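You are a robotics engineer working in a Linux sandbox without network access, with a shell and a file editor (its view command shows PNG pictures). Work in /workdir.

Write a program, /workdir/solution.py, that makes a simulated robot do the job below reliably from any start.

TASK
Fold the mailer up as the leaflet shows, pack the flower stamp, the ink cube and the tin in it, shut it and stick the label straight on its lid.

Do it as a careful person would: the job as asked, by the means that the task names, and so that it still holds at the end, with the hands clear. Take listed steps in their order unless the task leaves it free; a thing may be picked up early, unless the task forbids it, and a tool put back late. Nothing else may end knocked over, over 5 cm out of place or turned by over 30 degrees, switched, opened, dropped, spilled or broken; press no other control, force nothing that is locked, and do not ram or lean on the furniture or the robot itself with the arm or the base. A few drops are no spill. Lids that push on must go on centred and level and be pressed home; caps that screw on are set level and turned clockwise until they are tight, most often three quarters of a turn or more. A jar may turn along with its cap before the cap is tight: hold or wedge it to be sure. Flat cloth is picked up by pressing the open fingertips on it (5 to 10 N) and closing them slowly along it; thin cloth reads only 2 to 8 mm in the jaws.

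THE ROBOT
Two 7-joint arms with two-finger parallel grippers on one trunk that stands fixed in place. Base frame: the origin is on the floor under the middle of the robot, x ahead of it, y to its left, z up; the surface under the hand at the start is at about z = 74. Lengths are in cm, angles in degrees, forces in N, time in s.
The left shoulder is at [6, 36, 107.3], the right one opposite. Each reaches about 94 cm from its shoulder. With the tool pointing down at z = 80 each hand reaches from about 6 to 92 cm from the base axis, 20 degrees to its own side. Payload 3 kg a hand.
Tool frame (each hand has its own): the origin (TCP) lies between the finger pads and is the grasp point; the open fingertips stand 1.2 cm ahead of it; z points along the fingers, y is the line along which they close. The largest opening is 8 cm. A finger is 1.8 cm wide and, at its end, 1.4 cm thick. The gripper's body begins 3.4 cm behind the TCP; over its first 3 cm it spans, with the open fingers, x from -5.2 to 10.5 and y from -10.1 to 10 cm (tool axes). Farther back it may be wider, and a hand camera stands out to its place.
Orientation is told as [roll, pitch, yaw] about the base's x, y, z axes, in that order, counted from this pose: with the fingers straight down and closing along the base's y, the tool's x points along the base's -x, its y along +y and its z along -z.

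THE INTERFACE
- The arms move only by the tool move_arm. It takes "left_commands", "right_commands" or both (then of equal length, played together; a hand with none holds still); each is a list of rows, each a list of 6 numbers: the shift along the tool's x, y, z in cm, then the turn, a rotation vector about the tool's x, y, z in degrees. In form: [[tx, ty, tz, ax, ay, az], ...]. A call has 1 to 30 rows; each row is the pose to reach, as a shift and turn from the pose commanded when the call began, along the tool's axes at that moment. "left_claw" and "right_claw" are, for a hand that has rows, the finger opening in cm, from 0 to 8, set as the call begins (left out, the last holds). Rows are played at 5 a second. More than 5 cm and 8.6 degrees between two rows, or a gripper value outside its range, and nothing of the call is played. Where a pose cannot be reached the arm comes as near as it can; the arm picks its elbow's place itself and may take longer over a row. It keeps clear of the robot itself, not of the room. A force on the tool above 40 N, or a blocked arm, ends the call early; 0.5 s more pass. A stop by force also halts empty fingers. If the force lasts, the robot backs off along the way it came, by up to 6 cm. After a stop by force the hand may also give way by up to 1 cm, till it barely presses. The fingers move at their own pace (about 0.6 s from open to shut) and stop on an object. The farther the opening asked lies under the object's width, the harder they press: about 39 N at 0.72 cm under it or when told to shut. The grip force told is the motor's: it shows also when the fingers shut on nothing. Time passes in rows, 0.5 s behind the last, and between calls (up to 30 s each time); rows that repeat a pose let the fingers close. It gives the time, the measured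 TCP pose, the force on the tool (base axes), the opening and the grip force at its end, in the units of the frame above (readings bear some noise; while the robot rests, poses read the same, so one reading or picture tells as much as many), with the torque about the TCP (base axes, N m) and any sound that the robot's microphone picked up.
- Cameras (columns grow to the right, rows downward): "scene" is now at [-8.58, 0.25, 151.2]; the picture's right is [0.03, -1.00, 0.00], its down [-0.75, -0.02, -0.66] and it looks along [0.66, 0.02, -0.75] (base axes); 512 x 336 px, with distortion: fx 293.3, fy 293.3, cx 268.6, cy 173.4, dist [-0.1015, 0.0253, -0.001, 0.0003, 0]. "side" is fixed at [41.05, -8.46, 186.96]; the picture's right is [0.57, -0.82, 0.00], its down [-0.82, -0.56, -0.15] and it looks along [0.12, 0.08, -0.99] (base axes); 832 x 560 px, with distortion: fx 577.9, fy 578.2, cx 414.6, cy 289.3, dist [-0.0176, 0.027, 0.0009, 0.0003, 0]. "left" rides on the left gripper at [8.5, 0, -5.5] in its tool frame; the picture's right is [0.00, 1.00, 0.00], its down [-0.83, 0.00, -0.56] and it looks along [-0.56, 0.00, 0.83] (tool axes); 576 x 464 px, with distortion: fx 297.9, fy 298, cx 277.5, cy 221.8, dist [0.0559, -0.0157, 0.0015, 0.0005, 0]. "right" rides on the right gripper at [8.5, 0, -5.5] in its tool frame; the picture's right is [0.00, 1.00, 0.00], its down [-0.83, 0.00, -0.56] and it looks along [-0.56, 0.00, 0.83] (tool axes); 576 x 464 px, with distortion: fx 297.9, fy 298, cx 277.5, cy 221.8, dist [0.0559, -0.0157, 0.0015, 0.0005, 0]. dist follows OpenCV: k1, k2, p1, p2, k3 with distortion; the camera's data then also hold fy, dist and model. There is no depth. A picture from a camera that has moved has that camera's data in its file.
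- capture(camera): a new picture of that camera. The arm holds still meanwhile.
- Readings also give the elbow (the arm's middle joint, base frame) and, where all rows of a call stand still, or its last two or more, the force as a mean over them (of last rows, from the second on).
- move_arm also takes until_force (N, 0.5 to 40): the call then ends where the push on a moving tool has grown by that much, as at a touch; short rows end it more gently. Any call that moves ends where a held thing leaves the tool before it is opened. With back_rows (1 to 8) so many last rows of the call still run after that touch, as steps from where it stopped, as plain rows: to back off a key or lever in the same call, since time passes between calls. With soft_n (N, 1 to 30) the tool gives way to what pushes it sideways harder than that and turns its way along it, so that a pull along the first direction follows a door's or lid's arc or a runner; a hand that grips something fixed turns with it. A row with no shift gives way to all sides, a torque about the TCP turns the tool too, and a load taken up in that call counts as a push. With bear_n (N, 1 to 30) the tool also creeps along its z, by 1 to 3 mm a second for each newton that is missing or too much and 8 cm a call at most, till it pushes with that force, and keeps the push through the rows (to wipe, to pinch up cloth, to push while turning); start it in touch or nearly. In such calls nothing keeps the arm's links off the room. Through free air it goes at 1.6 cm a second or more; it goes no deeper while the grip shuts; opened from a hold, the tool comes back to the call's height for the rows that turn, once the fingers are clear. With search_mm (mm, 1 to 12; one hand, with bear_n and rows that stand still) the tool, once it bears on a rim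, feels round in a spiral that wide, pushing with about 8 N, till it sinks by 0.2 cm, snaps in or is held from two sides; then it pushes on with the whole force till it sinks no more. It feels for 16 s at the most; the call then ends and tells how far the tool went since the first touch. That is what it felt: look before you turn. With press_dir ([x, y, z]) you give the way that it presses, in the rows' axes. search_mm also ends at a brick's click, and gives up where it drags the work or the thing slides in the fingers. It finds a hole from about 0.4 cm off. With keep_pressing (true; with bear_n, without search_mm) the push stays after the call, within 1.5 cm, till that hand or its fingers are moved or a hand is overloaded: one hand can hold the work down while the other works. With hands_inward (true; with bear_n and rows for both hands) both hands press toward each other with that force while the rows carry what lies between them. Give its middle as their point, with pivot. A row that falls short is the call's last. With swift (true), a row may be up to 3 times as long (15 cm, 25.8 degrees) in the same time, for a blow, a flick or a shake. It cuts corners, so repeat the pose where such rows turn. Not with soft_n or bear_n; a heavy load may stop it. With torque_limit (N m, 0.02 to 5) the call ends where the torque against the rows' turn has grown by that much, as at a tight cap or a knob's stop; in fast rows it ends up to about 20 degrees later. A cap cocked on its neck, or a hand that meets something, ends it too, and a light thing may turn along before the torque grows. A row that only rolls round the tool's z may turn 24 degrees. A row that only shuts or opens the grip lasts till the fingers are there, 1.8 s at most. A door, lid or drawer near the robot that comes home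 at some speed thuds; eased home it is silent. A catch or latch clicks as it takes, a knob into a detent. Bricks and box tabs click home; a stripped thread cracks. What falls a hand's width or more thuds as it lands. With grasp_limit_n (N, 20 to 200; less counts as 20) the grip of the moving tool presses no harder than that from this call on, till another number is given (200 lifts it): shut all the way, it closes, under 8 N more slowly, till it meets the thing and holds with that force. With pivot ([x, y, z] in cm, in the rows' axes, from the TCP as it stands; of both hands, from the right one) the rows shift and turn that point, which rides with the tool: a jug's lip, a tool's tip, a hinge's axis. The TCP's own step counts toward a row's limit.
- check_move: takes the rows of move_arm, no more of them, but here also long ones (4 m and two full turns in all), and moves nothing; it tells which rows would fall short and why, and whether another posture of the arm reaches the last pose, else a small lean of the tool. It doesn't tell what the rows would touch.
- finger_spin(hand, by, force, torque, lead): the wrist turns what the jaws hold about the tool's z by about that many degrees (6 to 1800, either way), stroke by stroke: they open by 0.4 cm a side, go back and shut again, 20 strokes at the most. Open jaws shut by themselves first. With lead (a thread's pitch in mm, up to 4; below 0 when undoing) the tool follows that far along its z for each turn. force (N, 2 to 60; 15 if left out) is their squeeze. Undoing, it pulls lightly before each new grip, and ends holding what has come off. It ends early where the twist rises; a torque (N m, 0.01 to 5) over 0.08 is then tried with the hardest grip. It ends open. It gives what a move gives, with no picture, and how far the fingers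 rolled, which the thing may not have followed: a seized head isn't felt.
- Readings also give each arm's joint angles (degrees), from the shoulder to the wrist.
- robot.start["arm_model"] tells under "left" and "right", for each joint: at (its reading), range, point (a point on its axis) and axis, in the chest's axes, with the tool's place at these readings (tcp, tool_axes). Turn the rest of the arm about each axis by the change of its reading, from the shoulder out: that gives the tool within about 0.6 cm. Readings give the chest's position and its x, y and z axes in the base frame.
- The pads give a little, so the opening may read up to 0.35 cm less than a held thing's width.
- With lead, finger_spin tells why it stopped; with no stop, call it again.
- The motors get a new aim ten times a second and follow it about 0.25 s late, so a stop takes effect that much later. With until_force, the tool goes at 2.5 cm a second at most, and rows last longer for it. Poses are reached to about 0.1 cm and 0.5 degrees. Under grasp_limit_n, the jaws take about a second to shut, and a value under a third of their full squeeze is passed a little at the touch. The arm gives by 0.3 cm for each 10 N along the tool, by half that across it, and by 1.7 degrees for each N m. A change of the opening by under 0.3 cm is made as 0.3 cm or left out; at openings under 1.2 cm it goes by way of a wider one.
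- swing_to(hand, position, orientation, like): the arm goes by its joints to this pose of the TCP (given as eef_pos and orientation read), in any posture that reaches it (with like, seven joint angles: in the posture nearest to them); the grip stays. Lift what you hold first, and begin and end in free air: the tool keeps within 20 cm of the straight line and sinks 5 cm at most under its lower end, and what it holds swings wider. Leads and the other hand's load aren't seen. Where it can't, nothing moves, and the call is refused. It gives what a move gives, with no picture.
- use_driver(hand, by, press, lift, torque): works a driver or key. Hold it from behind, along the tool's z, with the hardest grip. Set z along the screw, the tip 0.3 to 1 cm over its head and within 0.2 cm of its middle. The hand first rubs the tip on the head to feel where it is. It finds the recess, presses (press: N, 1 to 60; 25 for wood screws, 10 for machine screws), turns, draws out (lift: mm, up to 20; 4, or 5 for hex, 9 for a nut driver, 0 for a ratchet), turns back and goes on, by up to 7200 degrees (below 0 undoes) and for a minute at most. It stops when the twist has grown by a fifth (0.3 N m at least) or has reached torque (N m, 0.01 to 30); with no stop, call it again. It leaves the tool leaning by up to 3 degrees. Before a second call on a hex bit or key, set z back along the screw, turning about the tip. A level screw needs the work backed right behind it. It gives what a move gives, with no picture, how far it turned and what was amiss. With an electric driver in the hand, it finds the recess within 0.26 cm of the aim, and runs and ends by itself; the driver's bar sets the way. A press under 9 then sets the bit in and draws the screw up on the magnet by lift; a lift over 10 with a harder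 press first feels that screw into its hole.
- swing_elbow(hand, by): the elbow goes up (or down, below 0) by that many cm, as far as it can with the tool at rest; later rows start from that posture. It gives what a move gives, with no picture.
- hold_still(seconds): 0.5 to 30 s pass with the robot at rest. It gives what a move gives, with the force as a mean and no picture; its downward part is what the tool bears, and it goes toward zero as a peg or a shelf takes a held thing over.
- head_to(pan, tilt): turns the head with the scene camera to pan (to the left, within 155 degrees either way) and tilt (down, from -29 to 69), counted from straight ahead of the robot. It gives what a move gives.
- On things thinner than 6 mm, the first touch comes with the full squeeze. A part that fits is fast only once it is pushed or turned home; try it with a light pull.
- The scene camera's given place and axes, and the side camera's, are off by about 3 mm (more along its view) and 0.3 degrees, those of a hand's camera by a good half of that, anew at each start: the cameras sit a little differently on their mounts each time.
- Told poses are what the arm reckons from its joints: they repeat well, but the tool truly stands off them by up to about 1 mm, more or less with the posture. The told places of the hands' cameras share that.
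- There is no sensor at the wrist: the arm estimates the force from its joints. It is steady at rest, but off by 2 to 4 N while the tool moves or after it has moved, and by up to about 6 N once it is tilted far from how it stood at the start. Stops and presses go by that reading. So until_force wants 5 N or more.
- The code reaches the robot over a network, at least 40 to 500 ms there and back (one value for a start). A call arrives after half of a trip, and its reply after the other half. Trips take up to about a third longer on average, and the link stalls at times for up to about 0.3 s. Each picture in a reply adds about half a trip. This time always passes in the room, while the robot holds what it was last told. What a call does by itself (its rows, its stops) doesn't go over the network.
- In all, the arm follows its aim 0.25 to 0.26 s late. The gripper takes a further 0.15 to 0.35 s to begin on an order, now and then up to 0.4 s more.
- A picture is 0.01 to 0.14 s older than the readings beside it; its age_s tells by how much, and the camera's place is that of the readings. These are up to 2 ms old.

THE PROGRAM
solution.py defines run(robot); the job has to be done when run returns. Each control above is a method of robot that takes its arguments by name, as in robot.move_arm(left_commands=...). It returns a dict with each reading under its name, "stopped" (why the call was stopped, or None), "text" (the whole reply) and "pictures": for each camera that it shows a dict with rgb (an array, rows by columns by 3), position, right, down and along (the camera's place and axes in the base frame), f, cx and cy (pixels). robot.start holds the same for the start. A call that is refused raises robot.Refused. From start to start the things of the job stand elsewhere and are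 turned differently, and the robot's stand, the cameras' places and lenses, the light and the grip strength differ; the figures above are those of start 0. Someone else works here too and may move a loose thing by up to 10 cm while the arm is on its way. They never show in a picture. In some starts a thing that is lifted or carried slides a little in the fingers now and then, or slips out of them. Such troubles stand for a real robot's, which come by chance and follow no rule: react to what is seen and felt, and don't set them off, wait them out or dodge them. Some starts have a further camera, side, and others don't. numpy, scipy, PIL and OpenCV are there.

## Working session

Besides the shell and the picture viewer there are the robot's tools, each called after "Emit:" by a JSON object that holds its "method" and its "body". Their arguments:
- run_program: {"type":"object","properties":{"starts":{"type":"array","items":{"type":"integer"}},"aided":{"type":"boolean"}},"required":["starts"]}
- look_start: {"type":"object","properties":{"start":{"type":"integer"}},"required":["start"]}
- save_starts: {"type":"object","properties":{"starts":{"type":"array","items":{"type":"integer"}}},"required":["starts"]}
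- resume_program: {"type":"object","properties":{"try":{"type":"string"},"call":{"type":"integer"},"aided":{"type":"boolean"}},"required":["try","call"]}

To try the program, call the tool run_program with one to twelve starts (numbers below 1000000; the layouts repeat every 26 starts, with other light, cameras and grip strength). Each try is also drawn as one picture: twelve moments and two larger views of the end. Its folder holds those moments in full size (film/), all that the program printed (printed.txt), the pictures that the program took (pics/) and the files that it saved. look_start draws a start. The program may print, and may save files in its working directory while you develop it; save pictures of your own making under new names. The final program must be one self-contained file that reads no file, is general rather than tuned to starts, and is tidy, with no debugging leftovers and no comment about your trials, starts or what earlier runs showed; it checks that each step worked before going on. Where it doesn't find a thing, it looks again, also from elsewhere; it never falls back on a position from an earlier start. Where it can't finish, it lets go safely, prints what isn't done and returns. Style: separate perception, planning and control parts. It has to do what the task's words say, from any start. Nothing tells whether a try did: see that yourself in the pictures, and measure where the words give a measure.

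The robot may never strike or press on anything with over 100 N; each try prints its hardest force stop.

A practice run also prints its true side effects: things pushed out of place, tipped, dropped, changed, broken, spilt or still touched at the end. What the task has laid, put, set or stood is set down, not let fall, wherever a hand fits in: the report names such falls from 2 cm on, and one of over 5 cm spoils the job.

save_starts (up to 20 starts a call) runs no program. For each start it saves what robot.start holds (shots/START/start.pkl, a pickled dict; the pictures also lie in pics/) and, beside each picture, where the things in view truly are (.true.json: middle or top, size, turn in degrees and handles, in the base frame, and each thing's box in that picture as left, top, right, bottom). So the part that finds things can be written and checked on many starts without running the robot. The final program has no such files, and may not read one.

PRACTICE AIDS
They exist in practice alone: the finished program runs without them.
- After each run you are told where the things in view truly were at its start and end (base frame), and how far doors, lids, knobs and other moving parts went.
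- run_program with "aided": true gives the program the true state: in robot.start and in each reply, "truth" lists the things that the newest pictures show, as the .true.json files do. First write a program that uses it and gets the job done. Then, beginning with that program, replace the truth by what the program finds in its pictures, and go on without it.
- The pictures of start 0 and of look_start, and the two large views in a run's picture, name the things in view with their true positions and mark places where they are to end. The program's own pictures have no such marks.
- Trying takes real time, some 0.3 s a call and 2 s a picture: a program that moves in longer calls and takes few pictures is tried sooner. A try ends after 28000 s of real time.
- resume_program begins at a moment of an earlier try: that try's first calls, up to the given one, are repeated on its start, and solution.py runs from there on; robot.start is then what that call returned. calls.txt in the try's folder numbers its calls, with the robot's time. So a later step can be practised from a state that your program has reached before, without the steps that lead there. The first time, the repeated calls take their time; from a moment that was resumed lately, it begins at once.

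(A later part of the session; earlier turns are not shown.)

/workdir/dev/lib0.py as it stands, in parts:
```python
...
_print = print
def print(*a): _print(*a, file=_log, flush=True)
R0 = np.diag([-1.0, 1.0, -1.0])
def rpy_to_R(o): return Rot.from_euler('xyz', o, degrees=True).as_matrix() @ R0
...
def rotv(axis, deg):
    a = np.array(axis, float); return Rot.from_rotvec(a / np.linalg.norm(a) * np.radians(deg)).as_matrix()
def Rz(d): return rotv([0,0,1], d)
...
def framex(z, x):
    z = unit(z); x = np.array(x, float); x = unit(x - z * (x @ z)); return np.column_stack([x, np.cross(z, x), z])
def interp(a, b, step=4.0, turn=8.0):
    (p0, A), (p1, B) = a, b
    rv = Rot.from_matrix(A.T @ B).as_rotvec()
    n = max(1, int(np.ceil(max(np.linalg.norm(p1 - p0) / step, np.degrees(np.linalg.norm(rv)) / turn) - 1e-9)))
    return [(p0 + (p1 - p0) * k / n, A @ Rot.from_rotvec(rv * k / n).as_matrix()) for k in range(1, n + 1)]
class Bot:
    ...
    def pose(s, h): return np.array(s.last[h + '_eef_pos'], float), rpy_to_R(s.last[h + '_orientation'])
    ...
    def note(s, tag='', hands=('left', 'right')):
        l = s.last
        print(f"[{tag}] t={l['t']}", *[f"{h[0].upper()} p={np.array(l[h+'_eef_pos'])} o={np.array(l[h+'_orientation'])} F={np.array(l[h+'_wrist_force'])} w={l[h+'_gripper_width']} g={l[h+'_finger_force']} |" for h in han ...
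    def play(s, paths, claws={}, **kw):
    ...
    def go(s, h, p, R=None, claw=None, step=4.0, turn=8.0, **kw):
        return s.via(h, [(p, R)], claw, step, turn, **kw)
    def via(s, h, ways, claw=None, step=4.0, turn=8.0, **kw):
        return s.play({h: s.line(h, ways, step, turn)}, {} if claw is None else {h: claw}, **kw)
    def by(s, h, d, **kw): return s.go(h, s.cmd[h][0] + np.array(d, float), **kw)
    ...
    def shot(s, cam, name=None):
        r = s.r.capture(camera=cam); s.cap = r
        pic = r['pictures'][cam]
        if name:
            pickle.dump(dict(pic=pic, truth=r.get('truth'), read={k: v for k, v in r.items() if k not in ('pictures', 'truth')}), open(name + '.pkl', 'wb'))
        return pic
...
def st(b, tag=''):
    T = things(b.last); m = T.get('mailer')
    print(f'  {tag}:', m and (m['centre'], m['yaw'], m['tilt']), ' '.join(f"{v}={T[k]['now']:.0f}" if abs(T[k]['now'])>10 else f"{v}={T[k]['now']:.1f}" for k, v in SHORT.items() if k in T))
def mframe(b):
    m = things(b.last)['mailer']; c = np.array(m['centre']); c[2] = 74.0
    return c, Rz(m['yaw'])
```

View /workdir/tmp/a.png

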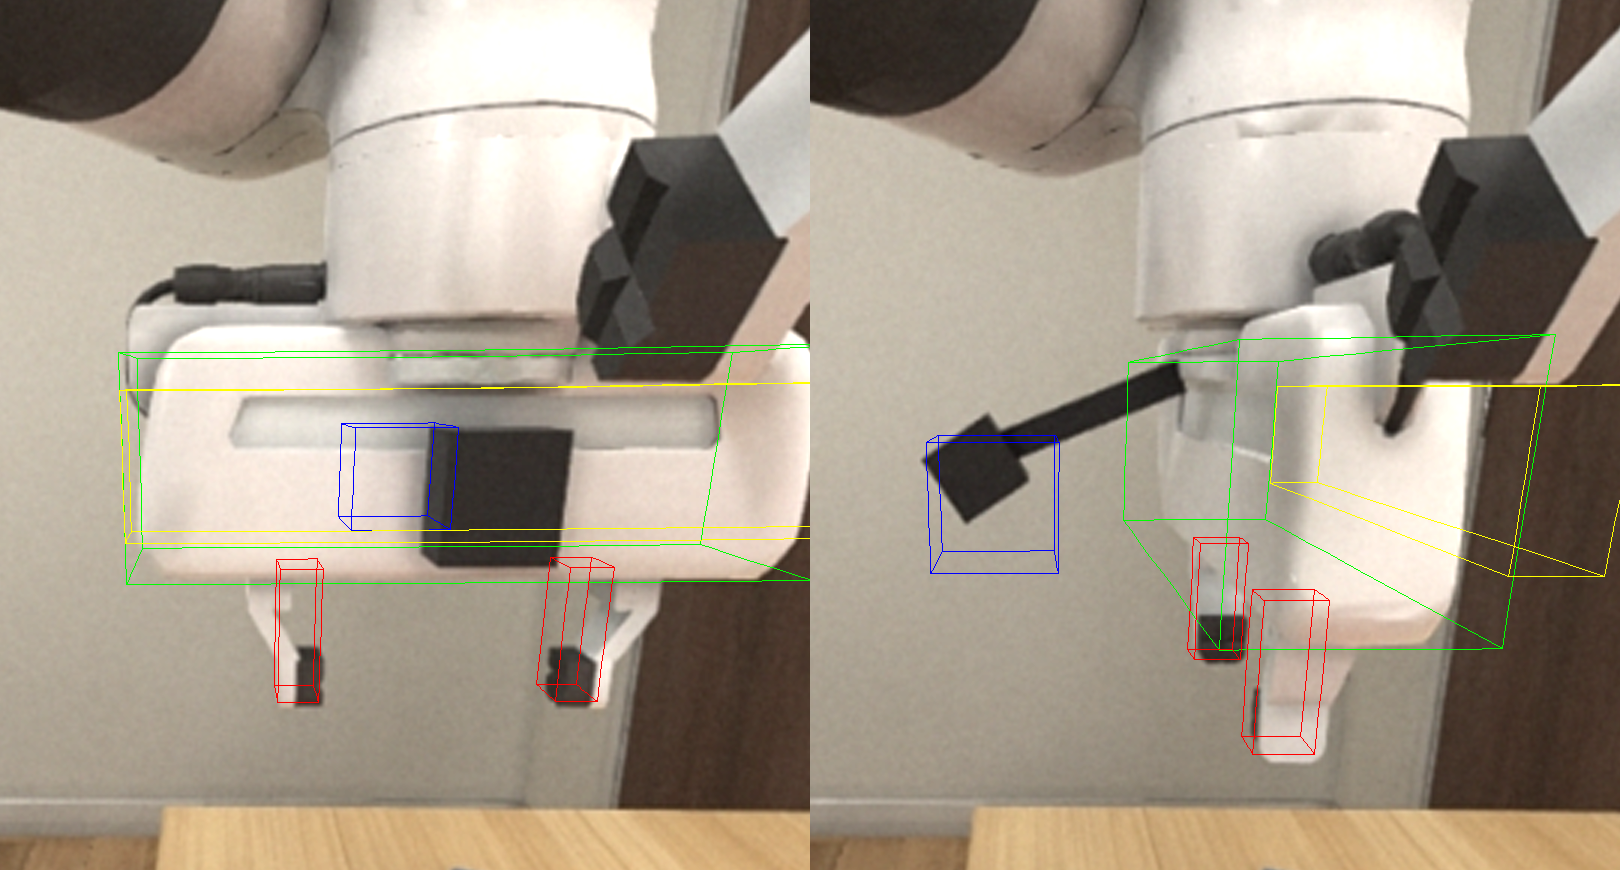

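```bash
cd /workdir; cat > dev/model.py <<'E'
def _mirror(poly): return [(-x, y) for x, y in poly[::-1]]
def _both(half): return half + _mirror(half)
def _blank():
    """Panels of the flat blank: name -> (parent, hinge point, hinge axis, outline)."""
    P = {'base': (None, None, None, _both([(8.58, -5.85), (8.58, 5.85)])),
         'F': ('base', (0, -5.85), (-1, 0), _both([(0.5, -11.1), (0.95, -11.55), (1.05, -11.97), (8.35, -11.97), (8.35, -5.85)])),
         'B': ('base', (0, 5.85), (1, 0), _both([(8.35, 5.85), (8.35, 12.05)])),
         'lid': ('B', (0, 12.05), (1, 0), _both([(7.74, 12.05), (7.74, 23.51)])),
         'tuck': ('lid', (0, 23.51), (1, 0), _both([(7.38, 23.51), (7.38, 26.9), (7.1, 28.05), (6.3, 28.95), (5.1, 29.27)]))}
    ear = [(8.35, 5.97), (13.5, 5.97), (13.8, 6.3), (13.8, 10.2), (11.2, 11.7), (8.35, 11.9)]
    side = {'o': ('base', 8.58, [(8.58, -5.9), (14.8, -5.9), (14.8, 5.9), (8.58, 5.9)]),
            't': ('o', 14.8, [(14.8, -5.62), (15.27, -5.62), (15.27, 5.62), (14.8, 5.62)]),
            'i': ('t', 15.27, [(15.27, -5.62), (21.35, -5.28), (21.35, 5.28), (15.27, 5.62)]),
            'fe': ('F', 8.35, [(x, -y) for x, y in ear[::-1]]), 'be': ('B', 8.35, ear),
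            'w': ('lid', 7.74, [(7.74, 12.2), (9.0, 12.55), (10.5, 13.45), (12.0, 15.0), (13.2, 17.15), (13.2, 21.1), (7.74, 23.05)])}
    for S, sign in (('R', 1), ('L', -1)):
        for n, (parent, x, poly) in side.items():
            P[S + n] = (S + parent if parent in side else parent, (sign * x, 0), (0, -sign), poly if sign > 0 else _mirror(poly))
    return P
PANELS = _blank()
HALF = 0.075
def panel_frames(angles):
    T = {'base': (np.eye(3), np.zeros(3))}
    for n, (parent, pt, ax, _) in PANELS.items():
        if parent:
            R = rotv([*ax, 0], angles.get(n, 0.0)); h = np.array([*pt, HALF]); A, t = T[parent]
            T[n] = (A @ R, A @ (h - R @ h) + t)
    return T
def panel_polys(angles):
    return {n: np.array([[x, y, HALF] for x, y in PANELS[n][3]]) @ R.T + t for n, (R, t) in panel_frames(angles).items()}
def on_panel(angles, n, x, y, z=0.0):
    R, t = panel_frames(angles)[n]; return R @ np.array([x, y, HALF + z]) + t
E
cat > dev/chk.py <<'E'
"""offline checker: hand / arm geometry against the mailer"""
import itertools, pickle, os
import numpy as np, cv2
from scipy.spatial.transform import Rotation as Rot
from scipy.spatial import cKDTree
def _boxpts(x, y, z, d=0.4):
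    g = [np.linspace(a, b, max(2, int(abs(b - a) / d) + 2)) for a, b in (x, y, z)]
    P = np.array(np.meshgrid(*g, indexing='ij')).reshape(3, -1).T
    on = np.zeros(len(P), bool)
    for k, (a, b) in enumerate((x, y, z)): on |= (P[:, k] == a) | (P[:, k] == b)
    return P[on]
def hand_parts(w):
    F = []
    for s in (1, -1):
        p = _boxpts((-.9, .9), (0, 1), (-3.4, 1.2), 0.2); p[:, 1] *= np.interp(p[:, 2], [-3.4, -2.2, -0.3, 1.2], [2.6, 2.6, 1.5, 1.4]); p[:, 0] *= np.interp(p[:, 2], [-3.4, -0.3, 1.2], [1.17, 1.0, 1.0]); p[:, 1] = s * (p[:, 1] + w / 2); F.append(p)
    B = _boxpts((-1, 1), (-10.1, 10.1), (-10.5, -3.4), 0.2); B[:, 0] *= np.interp(abs(B[:, 1]), [0, 3, 10.1], [3.15, 3.1, 2.1]) * np.interp(B[:, 2], [-7, -3.4], [1, 0.7])
    C = _boxpts((-1.1, 1.1), (-1.8, 1.8), (-1.1, 1.1)) @ Rot.from_euler('y', -34, degrees=True).as_matrix().T + [9.3, 0, -6.7]
    C = np.vstack([C, np.linspace([3, 0, -9.6], [8.5, 0, -7.3], 10)])
    a = np.linspace(0, 6.28, 40); FL = np.array([[4.5 * np.cos(t), 4.5 * np.sin(t), z] for t in a for z in np.arange(-26, -10.5, 0.7)])
    return dict(finger=np.vstack(F), body=B[::3], block=_boxpts((-5.2, -3), (-2.2, 2.2), (-7.9, -3.8)), cam=C, flange=FL, plug=_boxpts((-1, 1), (-10, -4), (-12.6, -10.5)))
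_HP = {}
def hand_world(p, R, w):
    if w not in _HP: _HP[w] = hand_parts(w)
    return {k: v @ R.T + p for k, v in _HP[w].items()}
def poly_dist(P, poly):
    o = poly[0]; n = np.cross(poly[1] - o, poly[-1] - o); n /= np.linalg.norm(n); u = (poly[1] - o) / np.linalg.norm(poly[1] - o); v = np.cross(n, u)
    q = np.column_stack([(P - o) @ u, (P - o) @ v]); h = (P - o) @ n; V = np.column_stack([(poly - o) @ u, (poly - o) @ v])
    d = np.full(len(P), 1e9); inside = np.zeros(len(P), bool)
    for a, b in zip(V, np.roll(V, -1, 0)):
        t = np.clip((q - a) @ (b - a) / ((b - a) @ (b - a)), 0, 1); d = np.minimum(d, np.linalg.norm(q - a - t[:, None] * (b - a), axis=1))
        with np.errstate(all='ignore'): inside ^= ((a[1] > q[:, 1]) != (b[1] > q[:, 1])) & (q[:, 0] < (b[0] - a[0]) * (q[:, 1] - a[1]) / (b[1] - a[1]) + a[0])
    d[inside] = 0
    return np.hypot(d, h).min() - 0.075
class Kin:
    def __init__(s, m):
        s.at = np.array(m['at']); s.rng = np.array(m['range']); s.pt = np.array(m['point']) + [0, 0, 107.3]; s.ax = np.array(m['axis']); s.ax /= np.linalg.norm(s.ax, axis=1)[:, None]
        s.tcp = np.array(m['tcp']) + [0, 0, 107.3]; s.R = np.array(m['tool_axes']).T
    def fk(s, q):
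        R = np.eye(3); t = np.zeros(3); pts = []; axs = []
        for p, a, d in zip(s.pt, s.ax, np.radians(q - s.at)):
            pts.append(R @ p + t); axs.append(R @ a)
            K = np.array([[0, -a[2], a[1]], [a[2], 0, -a[0]], [-a[1], a[0], 0]]); r = np.eye(3) + np.sin(d) * K + (1 - np.cos(d)) * K @ K
            t = R @ (p - r @ p) + t; R = R @ r
        return R @ s.tcp + t, R @ s.R, np.array(pts), np.array(axs)
    def ik(s, p, R, q, it=60):
        q = np.array(q, float); mid = np.array([0, 0, 0, 110, 0, 70, -45.]); wt = np.array([.3, .3, 1, .3, .5, .5, .05])
        for i in range(it):
            p0, R0_, pts, axs = s.fk(q)
            e = np.r_[p - p0, 30 * Rot.from_matrix(R @ R0_.T).as_rotvec()]
            J = np.vstack([np.cross(axs, p0 - pts).T, 30 * axs.T]); Ji = J.T @ np.linalg.inv(J @ J.T + 2 * np.eye(6))
            n = np.linalg.norm(e); dq = Ji @ (e * min(1, 8 / (n + 1e-9)))
            if i < it - 8: dq += (np.eye(7) - Ji @ J) @ (np.radians(mid - q) * wt * 0.3)
            q = np.clip(q + np.degrees(dq), s.rng[:, 0], s.rng[:, 1])
        return q, n
    def spheres(s, q):
        p, R, pts, axs = s.fk(q); top = p - R[:, 2] * 20.7
        seg = [(pts[1], pts[2], 7), (pts[2], pts[3], 7), (pts[3], pts[4], 6.5), (pts[4], top, 5.5), (pts[4] - axs[5] * 7, pts[4] + axs[5] * 7, 5)]
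        return np.vstack([np.column_stack([np.linspace(a, b, 12), np.full(12, r)]) for a, b, r in seg])
_S = pickle.load(open('/workdir/shots/4/start.pkl', 'rb'))
KIN = {h: Kin(_S['arm_model'][h]) for h in ('left', 'right')}
MA = np.array([[0, 1., 0], [-1, 0, 0], [0, 0, 1]])
def report(tag, hands, polys, centres=((40, 0), (56, -8)), lim=1.0, Q={}):
    """hands: {side: (p, R, w)} in the mailer frame"""
    out = []; H = {h: hand_world(*v) for h, v in hands.items()}
    for h, parts in H.items():
        for k, P in parts.items():
            if P[:, 2].min() < lim: out.append(f'{h[0]}.{k}|table {P[:, 2].min():.2f}')
            for n, poly in polys.items():
                d = poly_dist(P, poly)
                if d < lim and not (k == 'finger' and d > 0.4): out.append(f'{h[0]}.{k}|{n} {d:.2f}')
    A = {h: np.vstack(list(p.values())) for h, p in H.items()}
    if len(A) == 2: out.append(f"hands {cKDTree(A['left']).query(A['right'])[0].min():.1f}")
    for c in centres:
        c = np.array([*c, 74.]); S = {}; txt = []
        for h, (p, R, w) in hands.items():
            key = (h, tuple(c)); q, e = KIN[h].ik(c + MA @ p, MA @ R, Q.get(key, KIN[h].at)); 
            if e < 0.3: Q[key] = q
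            m = np.minimum(q - KIN[h].rng[:, 0], KIN[h].rng[:, 1] - q)
            if e > 0.3 or m.min() < 8: txt.append(f'{h[0]}:err{e:.1f} j{m.argmin() + 1}={q[m.argmin()]:.0f}')
            sp = KIN[h].spheres(q); sp[:, :3] = (sp[:, :3] - c) @ MA; S[h] = sp
            for n in ('lid', 'tuck', 'Lw', 'Rw'):
                if n in polys:
                    d = min(poly_dist(x[None, :3], polys[n]) - x[3] for x in sp[24:])
                    if d < 2: txt.append(f'{h[0]}arm|{n} {d:.1f}')
        if len(S) == 2:
            d = (np.linalg.norm(S['left'][:, None, :3] - S['right'][None, :, :3], axis=2) - S['left'][:, None, 3] - S['right'][None, :, 3]).min()
            for a, b in (('left', 'right'), ('right', 'left')): d = min(d, (cKDTree(A[a]).query(S[b][:, :3])[0] - S[b][:, 3]).min())
            txt.append(f'arms {d:.1f}')
        out.append('[' + ' '.join(txt) + ']')
    print(tag, ' '.join(out))
E
cat > tmp/t.py <<'E'
import sys,os; os.chdir('/workdir/tmp')
exec(open('../dev/lib0.py').read().replace('def print(','def _p(')); exec(open('../dev/model.py').read()); exec(open('../dev/chk.py').read())
def toM(p,o,c=(0,0,74)): return ((np.array(p)-c)@MA, MA.T@rpy_to_R(o), 0)
report('guard',{'left':toM([41.48,-0.64,94.45],[0,0,-5]),'right':toM([58.25,-14.06,75.48],[0,0,175])},{},centres=[(0,0)])
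report('ok',{'left':toM([53.9,-17.2,75.6],[0,-15,-102.8]),'right':toM([52.1,-24.68,78.06],[0,-20,77.3])},{},centres=[(0,0)])
print(report.__defaults__[-1])
E
python3 tmp/t.py
```

```text
guard r.finger|table 0.28 hands 11.4 [arms 0.5]
ok l.finger|table 0.21 hands 0.8 [arms 1.2]
{('left', (np.float64(0.0), np.float64(0.0), np.float64(74.0))): array([ 36.11,  53.11,  12.09,  90.17,   6.65,  29.92, -65.57]), ('right', (np.float64(0.0), np.float64(0.0), np.float64(74.0))): array([   2.66,   23.49,   12.18,  139.59,   57.9 ,   15.46, -119.73])}
```

```bash
cd /workdir; cat > dev/help.py <<'E'
X_, Y_, Z_ = np.eye(3)
class Job(Bot):
    def fix(s):
        s.c, s.M = mframe(s)
    def W(s, p, R=None): return s.c + s.M @ np.array(p, float), (None if R is None else s.M @ R)
    def mgo(s, h, ways, claw=None, **kw): return s.via(h, [s.W(*w) for w in ways], claw, **kw)
    def local(s, h):
        p, R = s.pose(h); return s.M.T @ (p - s.c), s.M.T @ R
    def touch(s, h, depth=1.6):
        s.by(h, [0, 0, -depth], step=0.25, until_force=6)
        return s.pose(h)[0][2] - 74
    def hold(s, h, x, y, R, claw=8, force=15, high=12):
        s.mgo(h, [((x, y, high), R), ((x, y, 2.4), R)], claw); s.touch(h, 2)
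        s.play({h: [s.cmd[h]] * 3}, bear_n=force, keep_pressing=True, press_dir=[float(v) for v in s.cmd[h][1].T @ -Z_])
    def slide(s, h, x, y, yaw, at=(0, 0)):
        s.fix(); R = down(-Y_)
        s.mgo(h, [((*at, 15), R), ((*at, 2.4), R)], 8); s.touch(h)
        s.play({h: [s.cmd[h]] * 2}, bear_n=8)
        p, A = s.cmd[h]; G = Rz(yaw) @ s.M.T
        s.go(h, np.array([x, y, 74]) + G @ (p - s.c), G @ A, step=1.5, turn=5, bear_n=8); s.note('slid')
        s.by(h, [0, 0, 10]); s.fix(); st(s, 'slid')
def down(x, lean=0, toward=None):
    """fingers down, camera toward x; the hand then leans by lean degrees toward 'toward'"""
    R = framex(-Z_, x)
    return R if not lean else rotv(np.cross(Z_, x if toward is None else toward), lean) @ R
E
cat > dev/e4.py <<'E'
def run(robot):
    b = Job(robot); b.fix()
    tgt = (52.5, -9, -90) if b.c[0] > 50 else (38, -3, -90)
    b.go('left', [40, 35, 100], R0)
    b.slide('right', *tgt)
    # left side wall by its front edge
    b.hold('right', 2, 0, down(-Y_))
    R = down(-Y_)
    b.mgo('left', [((-19, -7, 12), R), ((-19, -7, 2.2), R)], 0); z = b.touch('left'); b.note('touch')
    def P(a, y): q = on_panel({'Lo': a}, 'Li', -19, y); return (q + [0, 0, z - HALF], R)
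    b.mgo('left', [P(0, -5.4 - 0.9 + 0.3)], step=0.3); b.note('pre'); st(b)
    for a0, a1 in ((0, 5), (5, 15), (15, 30), (30, 50)):
        b.mgo('left', [P(a, -6.0) for a in np.linspace(a0, a1, 5)[1:]]); b.note(f'{a1}', ['left']); st(b)
    b.mgo('left', [P(50, -8)], step=1); st(b, 'rel')
    b.mgo('left', [((-22, -9, 20), R)])
    b.by('right', [0, 0, 12]); b.fix()
    # lid by the tuck flap's side edge
    R = down(X_)
    b.mgo('right', [((9.2, 26, 12), R), ((9.2, 26, 2.2), R)], 0)
    b.hold('left', -2, -2, down(-Y_), high=20)
    z = b.touch('right'); b.note('touch')
    def P(a, x): q = on_panel({'B': a}, 'tuck', x, 26); return (q + [0, 0, z - HALF], R)
    b.mgo('right', [P(0, 7.85)], step=0.3); b.note('pre'); st(b)
    for a0, a1 in ((0, 4), (4, 12), (12, 25), (25, 40), (40, 60)):
        b.mgo('right', [P(a, 7.85) for a in np.linspace(a0, a1, 5)[1:]]); b.note(f'{a1}', ['right']); st(b)
    b.mgo('right', [P(60, 11)], step=1); st(b, 'rel')
    b.shot('side', 'side')
E
cat dev/lib0.py dev/model.py dev/help.py dev/e4.py > solution.py
```

```text
(no output)
```

Emit:
{"method": "run_program", "body": {"starts": [4,19], "aided": true}}

```text
start 4: the program ran to its end; ended at 60 s after 32 calls; force stops 1, the hardest at 40 N; side effects: kit box is still touched; picture: runs/011_start4/film.png
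truly, at the start (base frame, cm): mailer middle [54.6, -9.7, 74.1], turned -95.0 degrees; flower stamp middle [54.9, 19.7, 75.8], turned 156.0 degrees; mailer inside top [55.0, -9.8, 74.2], turned -95.0 degrees; ink cube middle [58.8, 27.0, 75.8], turned 146.0 degrees; tin middle [62.7, 34.3, 75.7], turned 152.0 degrees; label middle [62.4, -38.6, 81.5], turned -98.0 degrees; project board middle [58.8, 27.0, 74.4], turned 152.0 degrees; mailer right wall top middle [53.3, -24.7, 74.1], turned to 0.0 degrees (shut 90.0, open 0.0); mailer right inner wall middle [53.0, -28.0, 74.1], turned to 0.0 degrees (shut 90.0, open 0.0); mailer right outer wall middle [53.6, -21.4, 74.1], turned to -0.0 degrees (shut 90.0, open 0.0); mailer right back ear middle [62.4, -21.4, 74.1], turned to 0.0 degrees (shut 90.0, open 0.0); mailer right front ear middle [44.9, -19.9, 74.1], turned to -0.0 degrees (shut 90.0, open 0.0); label feeder middle [66.6, -39.2, 77.7], turned -98.0 degrees; mailer back wall middle [63.5, -10.5, 74.1], turned to -0.0 degrees (shut 90.0, open 0.0); mailer right lid wing middle [71.6, -21.3, 74.1], turned to 0.0 degrees (shut 90.0, open 0.0); mailer left inner wall middle [56.1, 8.5, 74.1], turned to 0.0 degrees (shut 90.0, open 0.0)
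truly, at the end (base frame, cm): mailer middle [54.0, -9.5, 74.1], turned -94.0 degrees; flower stamp middle [54.9, 19.7, 75.8], turned 156.0 degrees; mailer inside top [54.4, -9.6, 74.2], turned -94.0 degrees; ink cube middle [58.8, 27.0, 75.8], turned 146.0 degrees; tin middle [62.7, 34.3, 75.7], turned 152.0 degrees; label middle [62.4, -38.6, 81.5], turned -98.0 degrees; mailer front wall middle [45.1, -8.9, 74.1], turned to 0.2 degrees (shut 90.0, open 0.0); mailer left outer wall middle [54.8, 2.1, 74.1], turned to 0.0 degrees (shut 90.0, open 0.0); mailer back wall middle [62.9, -10.2, 74.1], turned to 0.1 degrees (shut 90.0, open 0.0); mailer left front ear middle [46.0, 2.0, 74.1], turned to 0.0 degrees (shut 90.0, open 0.0); mailer left wall top middle [55.1, 5.5, 74.1], turned to -0.0 degrees (shut 90.0, open 0.0); mailer right outer wall middle [53.1, -21.2, 74.1], turned to 0.0 degrees (shut 90.0, open 0.0); mailer left back ear middle [63.5, 0.7, 74.1], turned to 0.0 degrees (shut 90.0, open 0.0); mailer right front ear middle [44.4, -19.8, 74.1], turned to 0.0 degrees (shut 90.0, open 0.0); mailer left inner wall middle [55.3, 8.7, 74.1], turned to -0.0 degrees (shut 90.0, open 0.0); mailer right back ear middle [61.9, -21.1, 74.1], turned to 0.0 degrees (shut 90.0, open 0.0)
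truly, parts that move: mailer right wall top turns from 90 (shut) to 0 (open) degrees: 0 at the start, 0 to 0 on the way, 0 at the end; mailer right inner wall turns from 90 (shut) to 0 (open) degrees: 0 at the start, 0 to 0 on the way, 0 at the end; mailer right outer wall turns from 90 (shut) to 0 (open) degrees: -0 at the start, -0 to 0.1 on the way, 0 at the end; mailer right back ear turns from 90 (shut) to 0 (open) degrees: 0 at the start, 0 to 0 on the way, 0 at the end; mailer right front ear turns from 90 (shut) to 0 (open) degrees: -0 at the start, -0 to -0 on the way, 0 at the end; mailer back wall turns from 90 (shut) to 0 (open) degrees: -0 at the start, -0 to 3 on the way, 0.1 at the end; mailer right lid wing turns from 90 (shut) to 0 (open) degrees: 0 at the start, 0 to 0.1 on the way, 0.1 at the end; mailer left inner wall turns from 90 (shut) to 0 (open) degrees: 0 at the start, 0 to 0 on the way, -0 at the end

start 19: the program ran to its end; ended at 49 s after 32 calls; force stops 0; side effects: kit box is still touched; picture: runs/011_start19/film.png
truly, at the start (base frame, cm): mailer middle [41.1, -3.2, 74.1], turned -81.0 degrees; flower stamp middle [47.4, 25.3, 75.8], turned -105.0 degrees; mailer inside top [41.5, -3.2, 74.2], turned -81.0 degrees; ink cube middle [39.5, 27.9, 75.8], turned -115.0 degrees; tin middle [31.6, 30.6, 75.7], turned -109.0 degrees; label middle [44.8, -35.8, 81.5], turned -74.0 degrees; project board middle [39.5, 27.9, 74.4], turned -109.0 degrees; mailer left inner wall middle [38.2, 14.9, 74.1], turned to 0.0 degrees (shut 90.0, open 0.0); mailer left wall top middle [38.7, 11.6, 74.1], turned to 0.0 degrees (shut 90.0, open 0.0); mailer left back ear middle [48.0, 9.0, 74.1], turned to 0.0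 degrees (shut 90.0, open 0.0); label feeder middle [48.9, -34.6, 77.7], turned -74.0 degrees; mailer left lid wing middle [57.2, 9.6, 74.1], turned to 0.0 degrees (shut 90.0, open 0.0); mailer left outer wall middle [39.2, 8.3, 74.1], turned to -0.0 degrees (shut 90.0, open 0.0); mailer right lid wing middle [60.4, -10.3, 74.1], turned to 0.0 degrees (shut 90.0, open 0.0); mailer right back ear middle [51.5, -12.6, 74.1], turned to 0.0 degrees (shut 90.0, open 0.0); mailer right inner wall middle [44.0, -21.3, 74.1], turned to 0.0 degrees (shut 90.0, open 0.0)
truly, at the end (base frame, cm): mailer middle [40.1, -3.0, 74.1], turned -82.0 degrees; flower stamp middle [47.4, 25.3, 75.8], turned -105.0 degrees; mailer inside top [40.5, -3.0, 74.2], turned -82.0 degrees; ink cube middle [39.5, 27.9, 75.8], turned -115.0 degrees; tin middle [31.6, 30.6, 75.7], turned -109.0 degrees; label middle [44.8, -35.8, 81.5], turned -74.0 degrees; mailer front wall middle [31.3, -4.2, 74.1], turned to 0.2 degrees (shut 90.0, open 0.0); mailer left outer wall middle [38.5, 8.6, 74.1], turned to 0.1 degrees (shut 90.0, open 0.0); mailer back wall middle [49.0, -1.8, 74.1], turned to 0.3 degrees (shut 90.0, open 0.0); mailer left front ear middle [29.9, 6.6, 74.1], turned to 0.0 degrees (shut 90.0, open 0.0); mailer left wall top middle [38.1, 11.9, 74.1], turned to 0.4 degrees (shut 90.0, open 0.0); mailer left back ear middle [47.3, 9.0, 74.1], turned to 0.0 degrees (shut 90.0, open 0.0); mailer right outer wall middle [41.7, -14.6, 74.1], turned to 0.0 degrees (shut 90.0, open 0.0); mailer right front ear middle [32.9, -15.0, 74.1], turned to 0.0 degrees (shut 90.0, open 0.0); mailer left inner wall middle [37.6, 15.1, 74.1], turned to 0.0 degrees (shut 90.0, open 0.0); mailer right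 back ear middle [50.3, -12.7, 74.1], turned to 0.0 degrees (shut 90.0, open 0.0)
truly, parts that move: mailer left inner wall turns from 90 (shut) to 0 (open) degrees: 0 at the start, -0.4 to 0.1 on the way, 0 at the end; mailer left wall top turns from 90 (shut) to 0 (open) degrees: 0 at the start, -0.1 to 0.5 on the way, 0.4 at the end; mailer left back ear turns from 90 (shut) to 0 (open) degrees: 0 at the start, 0 to 0 on the way, 0 at the end; mailer left lid wing turns from 90 (shut) to 0 (open) degrees: 0 at the start, 0 to 0 on the way, 0 at the end; mailer left outer wall turns from 90 (shut) to 0 (open) degrees: -0 at the start, -0 to 5.2 on the way, 0.1 at the end; mailer right lid wing turns from 90 (shut) to 0 (open) degrees: 0 at the start, 0 to 0 on the way, -0 at the end; mailer right back ear turns from 90 (shut) to 0 (open) degrees: 0 at the start, 0 to 0 on the way, 0 at the end; mailer right inner wall turns from 90 (shut) to 0 (open) degrees: 0 at the start, 0 to 0 on the way, 0 at the end
```

```bash
cd /workdir; ./L 2 220; ./L 1 220; stat -c '%y %n' runs/01[12]*/{solution.py,log.txt}
```

```text
/workdir/runs/011_start19 02:09:14
   >> ['touch']
[slid] t=8.1 L p=[40.05 34.96 99.99] o=[ 0.1  0.  -0.2] F=[ 1.1 -0.6 -0.7] w=7.99 g=0.1 | R p=[38.01 -2.95 75.45] o=[ 0.1 -0.2 -0.2] F=[2.8 0.7 4.5] w=7.99 g=0.0 |
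  slid: ([39.9, -3.1, 74.1], -82.0, 0) F=0.2 B=-0.0 Lo=0.0 Lt=-0.0 Lfe=0.0 Lbe=0.0 Ro=0.0 Rt=0.0 Rfe=0.0 Rbe=0.0
   >> ['touch']
   >> ['touch']
[touch] t=18.1 L p=[30.33 14.73 75.23] o=[0.  0.1 7.9] F=[ 0.1 -0.7 -1.2] w=0.0 g=24.4 | R p=[40.19 -5.09 75.42] o=[0.1 0.2 8. ] F=[-3.2 -2.  14.2] w=7.99 g=0.0 |
[pre] t=19.4 L p=[31.24 14.93 75.25] o=[0.  0.2 7.9] F=[-2.3  0.3 -0.3] w=0.0 g=24.0 | R p=[40.27 -5.03 75.44] o=[0.1 0.  7.6] F=[-2.1 -1.5 16.5] w=7.99 g=0.1 |
  : ([40.0, -3.0, 74.1], -83.0, 0) F=0.2 B=0.0 Lo=0.0 Lt=-0.1 Li=0.1 Lfe=0.0 Ro=0.0 Rt=0.0 Rfe=0.0 Rbe=0.0
[5] t=20.8 L p=[31.29 14.89 76.08] o=[0.  0.2 7.9] F=[-2.4 -2.  -1.4] w=0.0 g=24.0 |
  : ([40.0, -3.0, 74.1], -83.0, 0) F=0.2 B=0.0 Lo=5.2 Lt=-0.0 Li=-0.4 Lfe=0.0 Ro=0.0 Rt=0.0 Rfe=0.0 Rbe=0.0
[15] t=22.2 L p=[31.33 14.55 77.95] o=[-0.1  0.1  7.9] F=[0.6 0.7 0.6] w=0.0 g=24.5 |
  : ([40.0, -3.0, 74.1], -83.0, 0) F=0.2 B=0.0 Lo=0.0 Lt=0.5 Li=0.0 Lfe=0.0 Ro=0.0 Rt=0.0 Rfe=0.0 Rbe=0.0
[30] t=23.5 L p=[31.46 13.49 80.41] o=[-0.1  0.1  7.9] F=[ 2.  -1.2 -0.3] w=0.0 g=23.9 |
  : ([40.0, -3.0, 74.1], -83.0, 0) F=0.2 B=0.0 Lo=0.0 Lt=0.5 Li=0.0 Lfe=0.0 Ro=0.0 Rt=0.0 Rfe=0.0 Rbe=0.0
[50] t=24.9 L p=[31.75 11.21 83.25] o=[0.  0.1 7.9] F=[ 1.8 -1.3  1.1] w=0.0 g=23.7 |
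  : ([40.0, -3.0, 74.1], -83.0, 0) F=0.2 B=0.0 Lo=0.0 Lt=0.5 Li=0.0 Lfe=0.0 Ro=0.0 Rt=0.0 Rfe=0.0 Rbe=0.0
  rel: ([40.0, -3.0, 74.1], -83.0, 0) F=0.2 B=0.0 Lo=0.0 Lt=0.5 Li=0.0 Lfe=0.0 Ro=0.0 Rt=0.0 Rfe=0.0 Rbe=0.0
   >> ['touch']
   >> ['touch']
[touch] t=39.4 L p=[37.74 -1.23 75.41] o=[ 0.  -0.2  6.8] F=[-1.8  3.2 15.2] w=7.99 g=0.0 | R p=[66.88 -8.91 75.24] o=[ 0.   0.2 96.9] F=[0.1 1.  0.9] w=0.0 g=24.0 |
[pre] t=41.0 L p=[37.77 -1.24 75.41] o=[ 0.  -0.2  7.1] F=[-1.   2.4 15.2] w=7.99 g=0.1 | R p=[66.82 -7.74 75.27] o=[ 0.   0.4 96.9] F=[ 2.7 -2.2  0.4] w=0.0 g=24.4 |
  : ([40.1, -3.0, 74.1], -82.0, 0) F=0.2 B=0.0 lid=-0.0 tuck=0.0 Lo=0.1 Lt=0.4 Lfe=0.0 Lbe=0.0 Ro=0.0 Rw=0.0
[4] t=42.4 R p=[66.73 -7.65 76.6 ] o=[ 0.   0.3 96.9] F=[ 0.6 -1.5 -0.9] w=0.0 g=24.2 |
  : ([40.1, -3.0, 74.1], -82.0, 0) F=0.2 B=2.6 lid=2.0 tuck=0.1 Lo=0.1 Lt=0.4 Lfe=0.0 Lbe=0.0 Ro=0.0 Rw=0.0
[12] t=43.7 R p=[66.31 -7.72 79.41] o=[ 0.   0.3 97. ] F=[ 0.5  0.1 -1.2] w=0.0 g=24.1 |
  : ([40.1, -3.0, 74.1], -82.0, 0) F=0.2 B=8.6 lid=5.9 tuck=0.1 Lo=0.1 Lt=0.4 Lfe=0.0 Lbe=0.0 Ro=0.0 Rw=0.0
[25] t=45.1 R p=[64.86 -7.89 83.71] o=[ 0.   0.2 96.9] F=[1.4 0.7 0. ] w=0.0 g=24.7 |
  : ([40.1, -3.0, 74.1], -82.0, 0) F=0.2 B=0.3 lid=-0.4 tuck=0.4 Lo=0.1 Lt=0.4 Lfe=0.0 Lbe=0.0 Ro=0.0 Rw=-0.0
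[40] t=46.4 R p=[62.1  -8.19 88.17] o=[-0.1  0.3 97. ] F=[0.1 0.1 0.3] w=0.0 g=25.0 |
  : ([40.1, -3.0, 74.1], -82.0, 0) F=0.2 B=0.3 Lo=0.1 Lt=0.4 Li=0.0 Lfe=0.0 Lbe=0.0 Ro=0.0 Rfe=0.0 Rw=-0.0
[60] t=47.8 R p=[56.79 -8.82 92.67] o=[-0.1  0.2 96.9] F=[0.7 0.7 0.6] w=0.0 g=24.3 |
  : ([40.1, -3.0, 74.1], -82.0, 0) F=0.2 B=0.3 Lo=0.1 Lt=0.4 Li=0.0 Lfe=0.0 Lbe=0.0 Ro=0.0 Rfe=0.0 Rbe=0.0
  rel: ([40.1, -3.0, 74.1], -82.0, 0) F=0.2 B=0.3 Lo=0.1 Lt=0.4 Li=0.0 Lfe=0.0 Lbe=0.0 Ro=0.0 Rfe=0.0 Rbe=0.0
/workdir/runs/011_start4 02:09:14
   >> ['touch']
[slid] t=9.7 L p=[40.01 35.   99.99] o=[0.  0.1 0. ] F=[ 0.7 -0.9  0.8] w=8.01 g=0.1 | R p=[52.56 -8.97 75.49] o=[ 0.  -0.1  0.1] F=[ 4.2 -1.   7.2] w=8.01 g=0.2 |
  slid: ([53.7, -9.5, 74.1], -94.0, 0) F=0.2 B=0.0 Lo=0.0 Lt=-0.0 Lfe=0.0 Lbe=0.0 Ro=0.1 Rt=0.0 Rfe=0.0 Rbe=0.0
   >> ['touch']
   >> ['touch']
[touch] t=21.4 L p=[47.98  9.97 75.17] o=[ 0.   0.2 -4. ] F=[1.2 0.7 1.3] w=0.0 g=27.2 | R p=[ 53.51 -11.52  75.49] o=[ 0.  -0.1 -3.9] F=[-4.8 -0.4 15.3] w=8.01 g=0.1 |
   >> ['stopped in row 3 (left hand): the force on the tool passed its limit at 40 N (the readings are from after the stop); the commanded pose is now the measured one']
[pre] t=22.8 L p=[48.21  9.93 75.23] o=[ 0.   0.1 -3.9] F=[-0.1  0.4  0.7] w=0.99 g=0.0 | R p=[ 53.5  -11.51  75.56] o=[ 0.   0.  -3.8] F=[-0.7  1.2  2.8] w=8.01 g=0.0 |
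  : ([53.8, -9.5, 74.1], -94.0, 0) F=0.2 B=0.0 Lo=0.0 Lt=-0.0 Li=-0.0 Lfe=0.0 Ro=0.1 Rt=0.0 Rfe=0.0 Rbe=0.0
[5] t=25.0 L p=[49.06  9.85 76.04] o=[ 0.   0.2 -4. ] F=[-1.1  0.3  0.8] w=0.99 g=0.0 |
  : ([53.8, -9.5, 74.1], -95.0, 0) F=0.2 B=-0.0 Lo=0.0 Lt=-0.0 Li=-0.0 Lfe=0.0 Ro=0.0 Rt=0.0 Rfe=0.0 Rbe=0.0
[15] t=26.6 L p=[49.    9.51 77.81] o=[ 0.   0.1 -4. ] F=[0.8 1.6 1.3] w=0.99 g=0.0 |
  : ([53.8, -9.5, 74.1], -95.0, 0) F=0.2 B=-0.0 Lo=0.0 Lt=-0.0 Li=-0.0 Lfe=0.0 Ro=0.0 Rt=0.0 Rfe=0.0 Rbe=0.0
[30] t=28.3 L p=[48.93  8.48 80.34] o=[ 0.   0.1 -4. ] F=[0.4 0.1 0.3] w=0.99 g=0.1 |
  : ([53.8, -9.5, 74.1], -95.0, 0) F=0.2 B=-0.0 Lo=0.0 Lt=-0.0 Li=-0.0 Lfe=0.0 Ro=0.0 Rt=0.0 Rfe=0.0 Rbe=0.0
[50] t=30.0 L p=[48.78  6.25 83.09] o=[ 0.1  0.2 -3.9] F=[0.7 1.  1.9] w=0.99 g=0.2 |
  : ([53.8, -9.5, 74.1], -95.0, 0) F=0.2 B=-0.0 Lo=0.0 Lt=-0.0 Li=-0.0 Lfe=0.0 Ro=0.0 Rt=0.0 Rfe=0.0 Rbe=0.0
  rel: ([53.8, -9.5, 74.1], -95.0, 0) F=0.2 B=-0.0 Lo=0.0 Lt=-0.0 Li=-0.0 Lfe=0.0 Ro=0.0 Rt=0.0 Rfe=0.0 Rbe=0.0
   >> ['touch']
   >> ['touch']
[touch] t=47.3 L p=[52.03 -7.4  75.37] o=[ 0.   0.  -5.1] F=[-2.6  1.5 14.1] w=7.99 g=0.0 | R p=[ 78.86 -20.87  75.32] o=[ 0.1  0.  85. ] F=[0.4 0.  1. ] w=0.0 g=27.4 |
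[pre] t=49.2 L p=[52.05 -7.4  75.37] o=[ 0.  -0.1 -5. ] F=[-2.6  1.3 14.4] w=7.99 g=0.2 | R p=[ 79.1  -19.79  75.3 ] o=[ 0.1  0.1 84.9] F=[ 1.1 -2.6  1.9] w=0.0 g=27.4 |
  : ([53.9, -9.5, 74.1], -94.0, 0) F=0.2 B=-0.0 lid=-0.0 tuck=0.0 Lo=0.0 Lt=-0.0 Lfe=0.0 Lbe=0.0 Ro=0.0 Rw=0.0
[4] t=50.9 R p=[ 79.05 -19.62  76.7 ] o=[ 0.1  0.  85. ] F=[ 0.5 -0.9  1.3] w=0.0 g=26.9 |
  : ([53.9, -9.5, 74.1], -94.0, 0) F=0.2 B=3.0 lid=1.8 tuck=0.0 Lo=0.0 Lt=-0.0 Lfe=0.0 Lbe=0.0 Ro=0.0 Rw=0.0
[12] t=52.5 R p=[ 78.61 -19.61  79.47] o=[ 0.1  0.  84.9] F=[0.1 0.1 0.6] w=0.0 g=27.3 |
  : ([53.9, -9.5, 74.1], -94.0, 0) F=0.2 B=0.1 lid=-0.1 tuck=0.1 Lo=0.0 Lt=-0.0 Lfe=0.0 Lbe=0.0 Ro=0.0 Rw=0.1
[25] t=54.2 R p=[ 77.14 -19.45  83.72] o=[ 0.1  0.  84.9] F=[-2.   0.8  1.2] w=0.0 g=27.6 |
  : ([53.9, -9.5, 74.1], -94.0, 0) F=0.2 B=0.1 lid=-0.1 tuck=0.1 Lo=0.0 Lt=-0.0 Lfe=0.0 Lbe=0.0 Ro=0.0 Rw=0.1
[40] t=55.9 R p=[ 74.33 -19.19  88.21] o=[ 0.   0.  84.9] F=[0.3 0.  0. ] w=0.0 g=26.7 |
  : ([53.9, -9.5, 74.1], -94.0, 0) F=0.2 B=0.1 Lo=0.0 Lt=-0.0 Li=-0.0 Lfe=0.0 Lbe=0.0 Ro=0.0 Rfe=0.0 Rw=0.1
[60] t=57.6 R p=[ 68.99 -18.72  92.72] o=[ 0.   0.  84.9] F=[-0.5  0.5  2.3] w=0.0 g=27.3 |
  : ([54.0, -9.5, 74.1], -94.0, 0) F=0.2 B=0.1 Lo=0.0 Lt=-0.0 Li=-0.0 Lfe=0.0 Lbe=0.0 Ro=0.0 Rfe=0.0 Rbe=0.0
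  rel: ([54.0, -9.5, 74.1], -94.0, 0) F=0.2 B=0.1 Lo=0.0 Lt=-0.0 Li=-0.0 Lfe=0.0 Lbe=0.0 Ro=0.0 Rfe=0.0 Rbe=0.0
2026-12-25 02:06:22.839941150 +0000 runs/011_start19/solution.py
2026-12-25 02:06:18.813743351 +0000 runs/011_start4/solution.py
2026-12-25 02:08:20.264468446 +0000 runs/011_start19/log.txt
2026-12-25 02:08:30.564867265 +0000 runs/011_start4/log.txt
```

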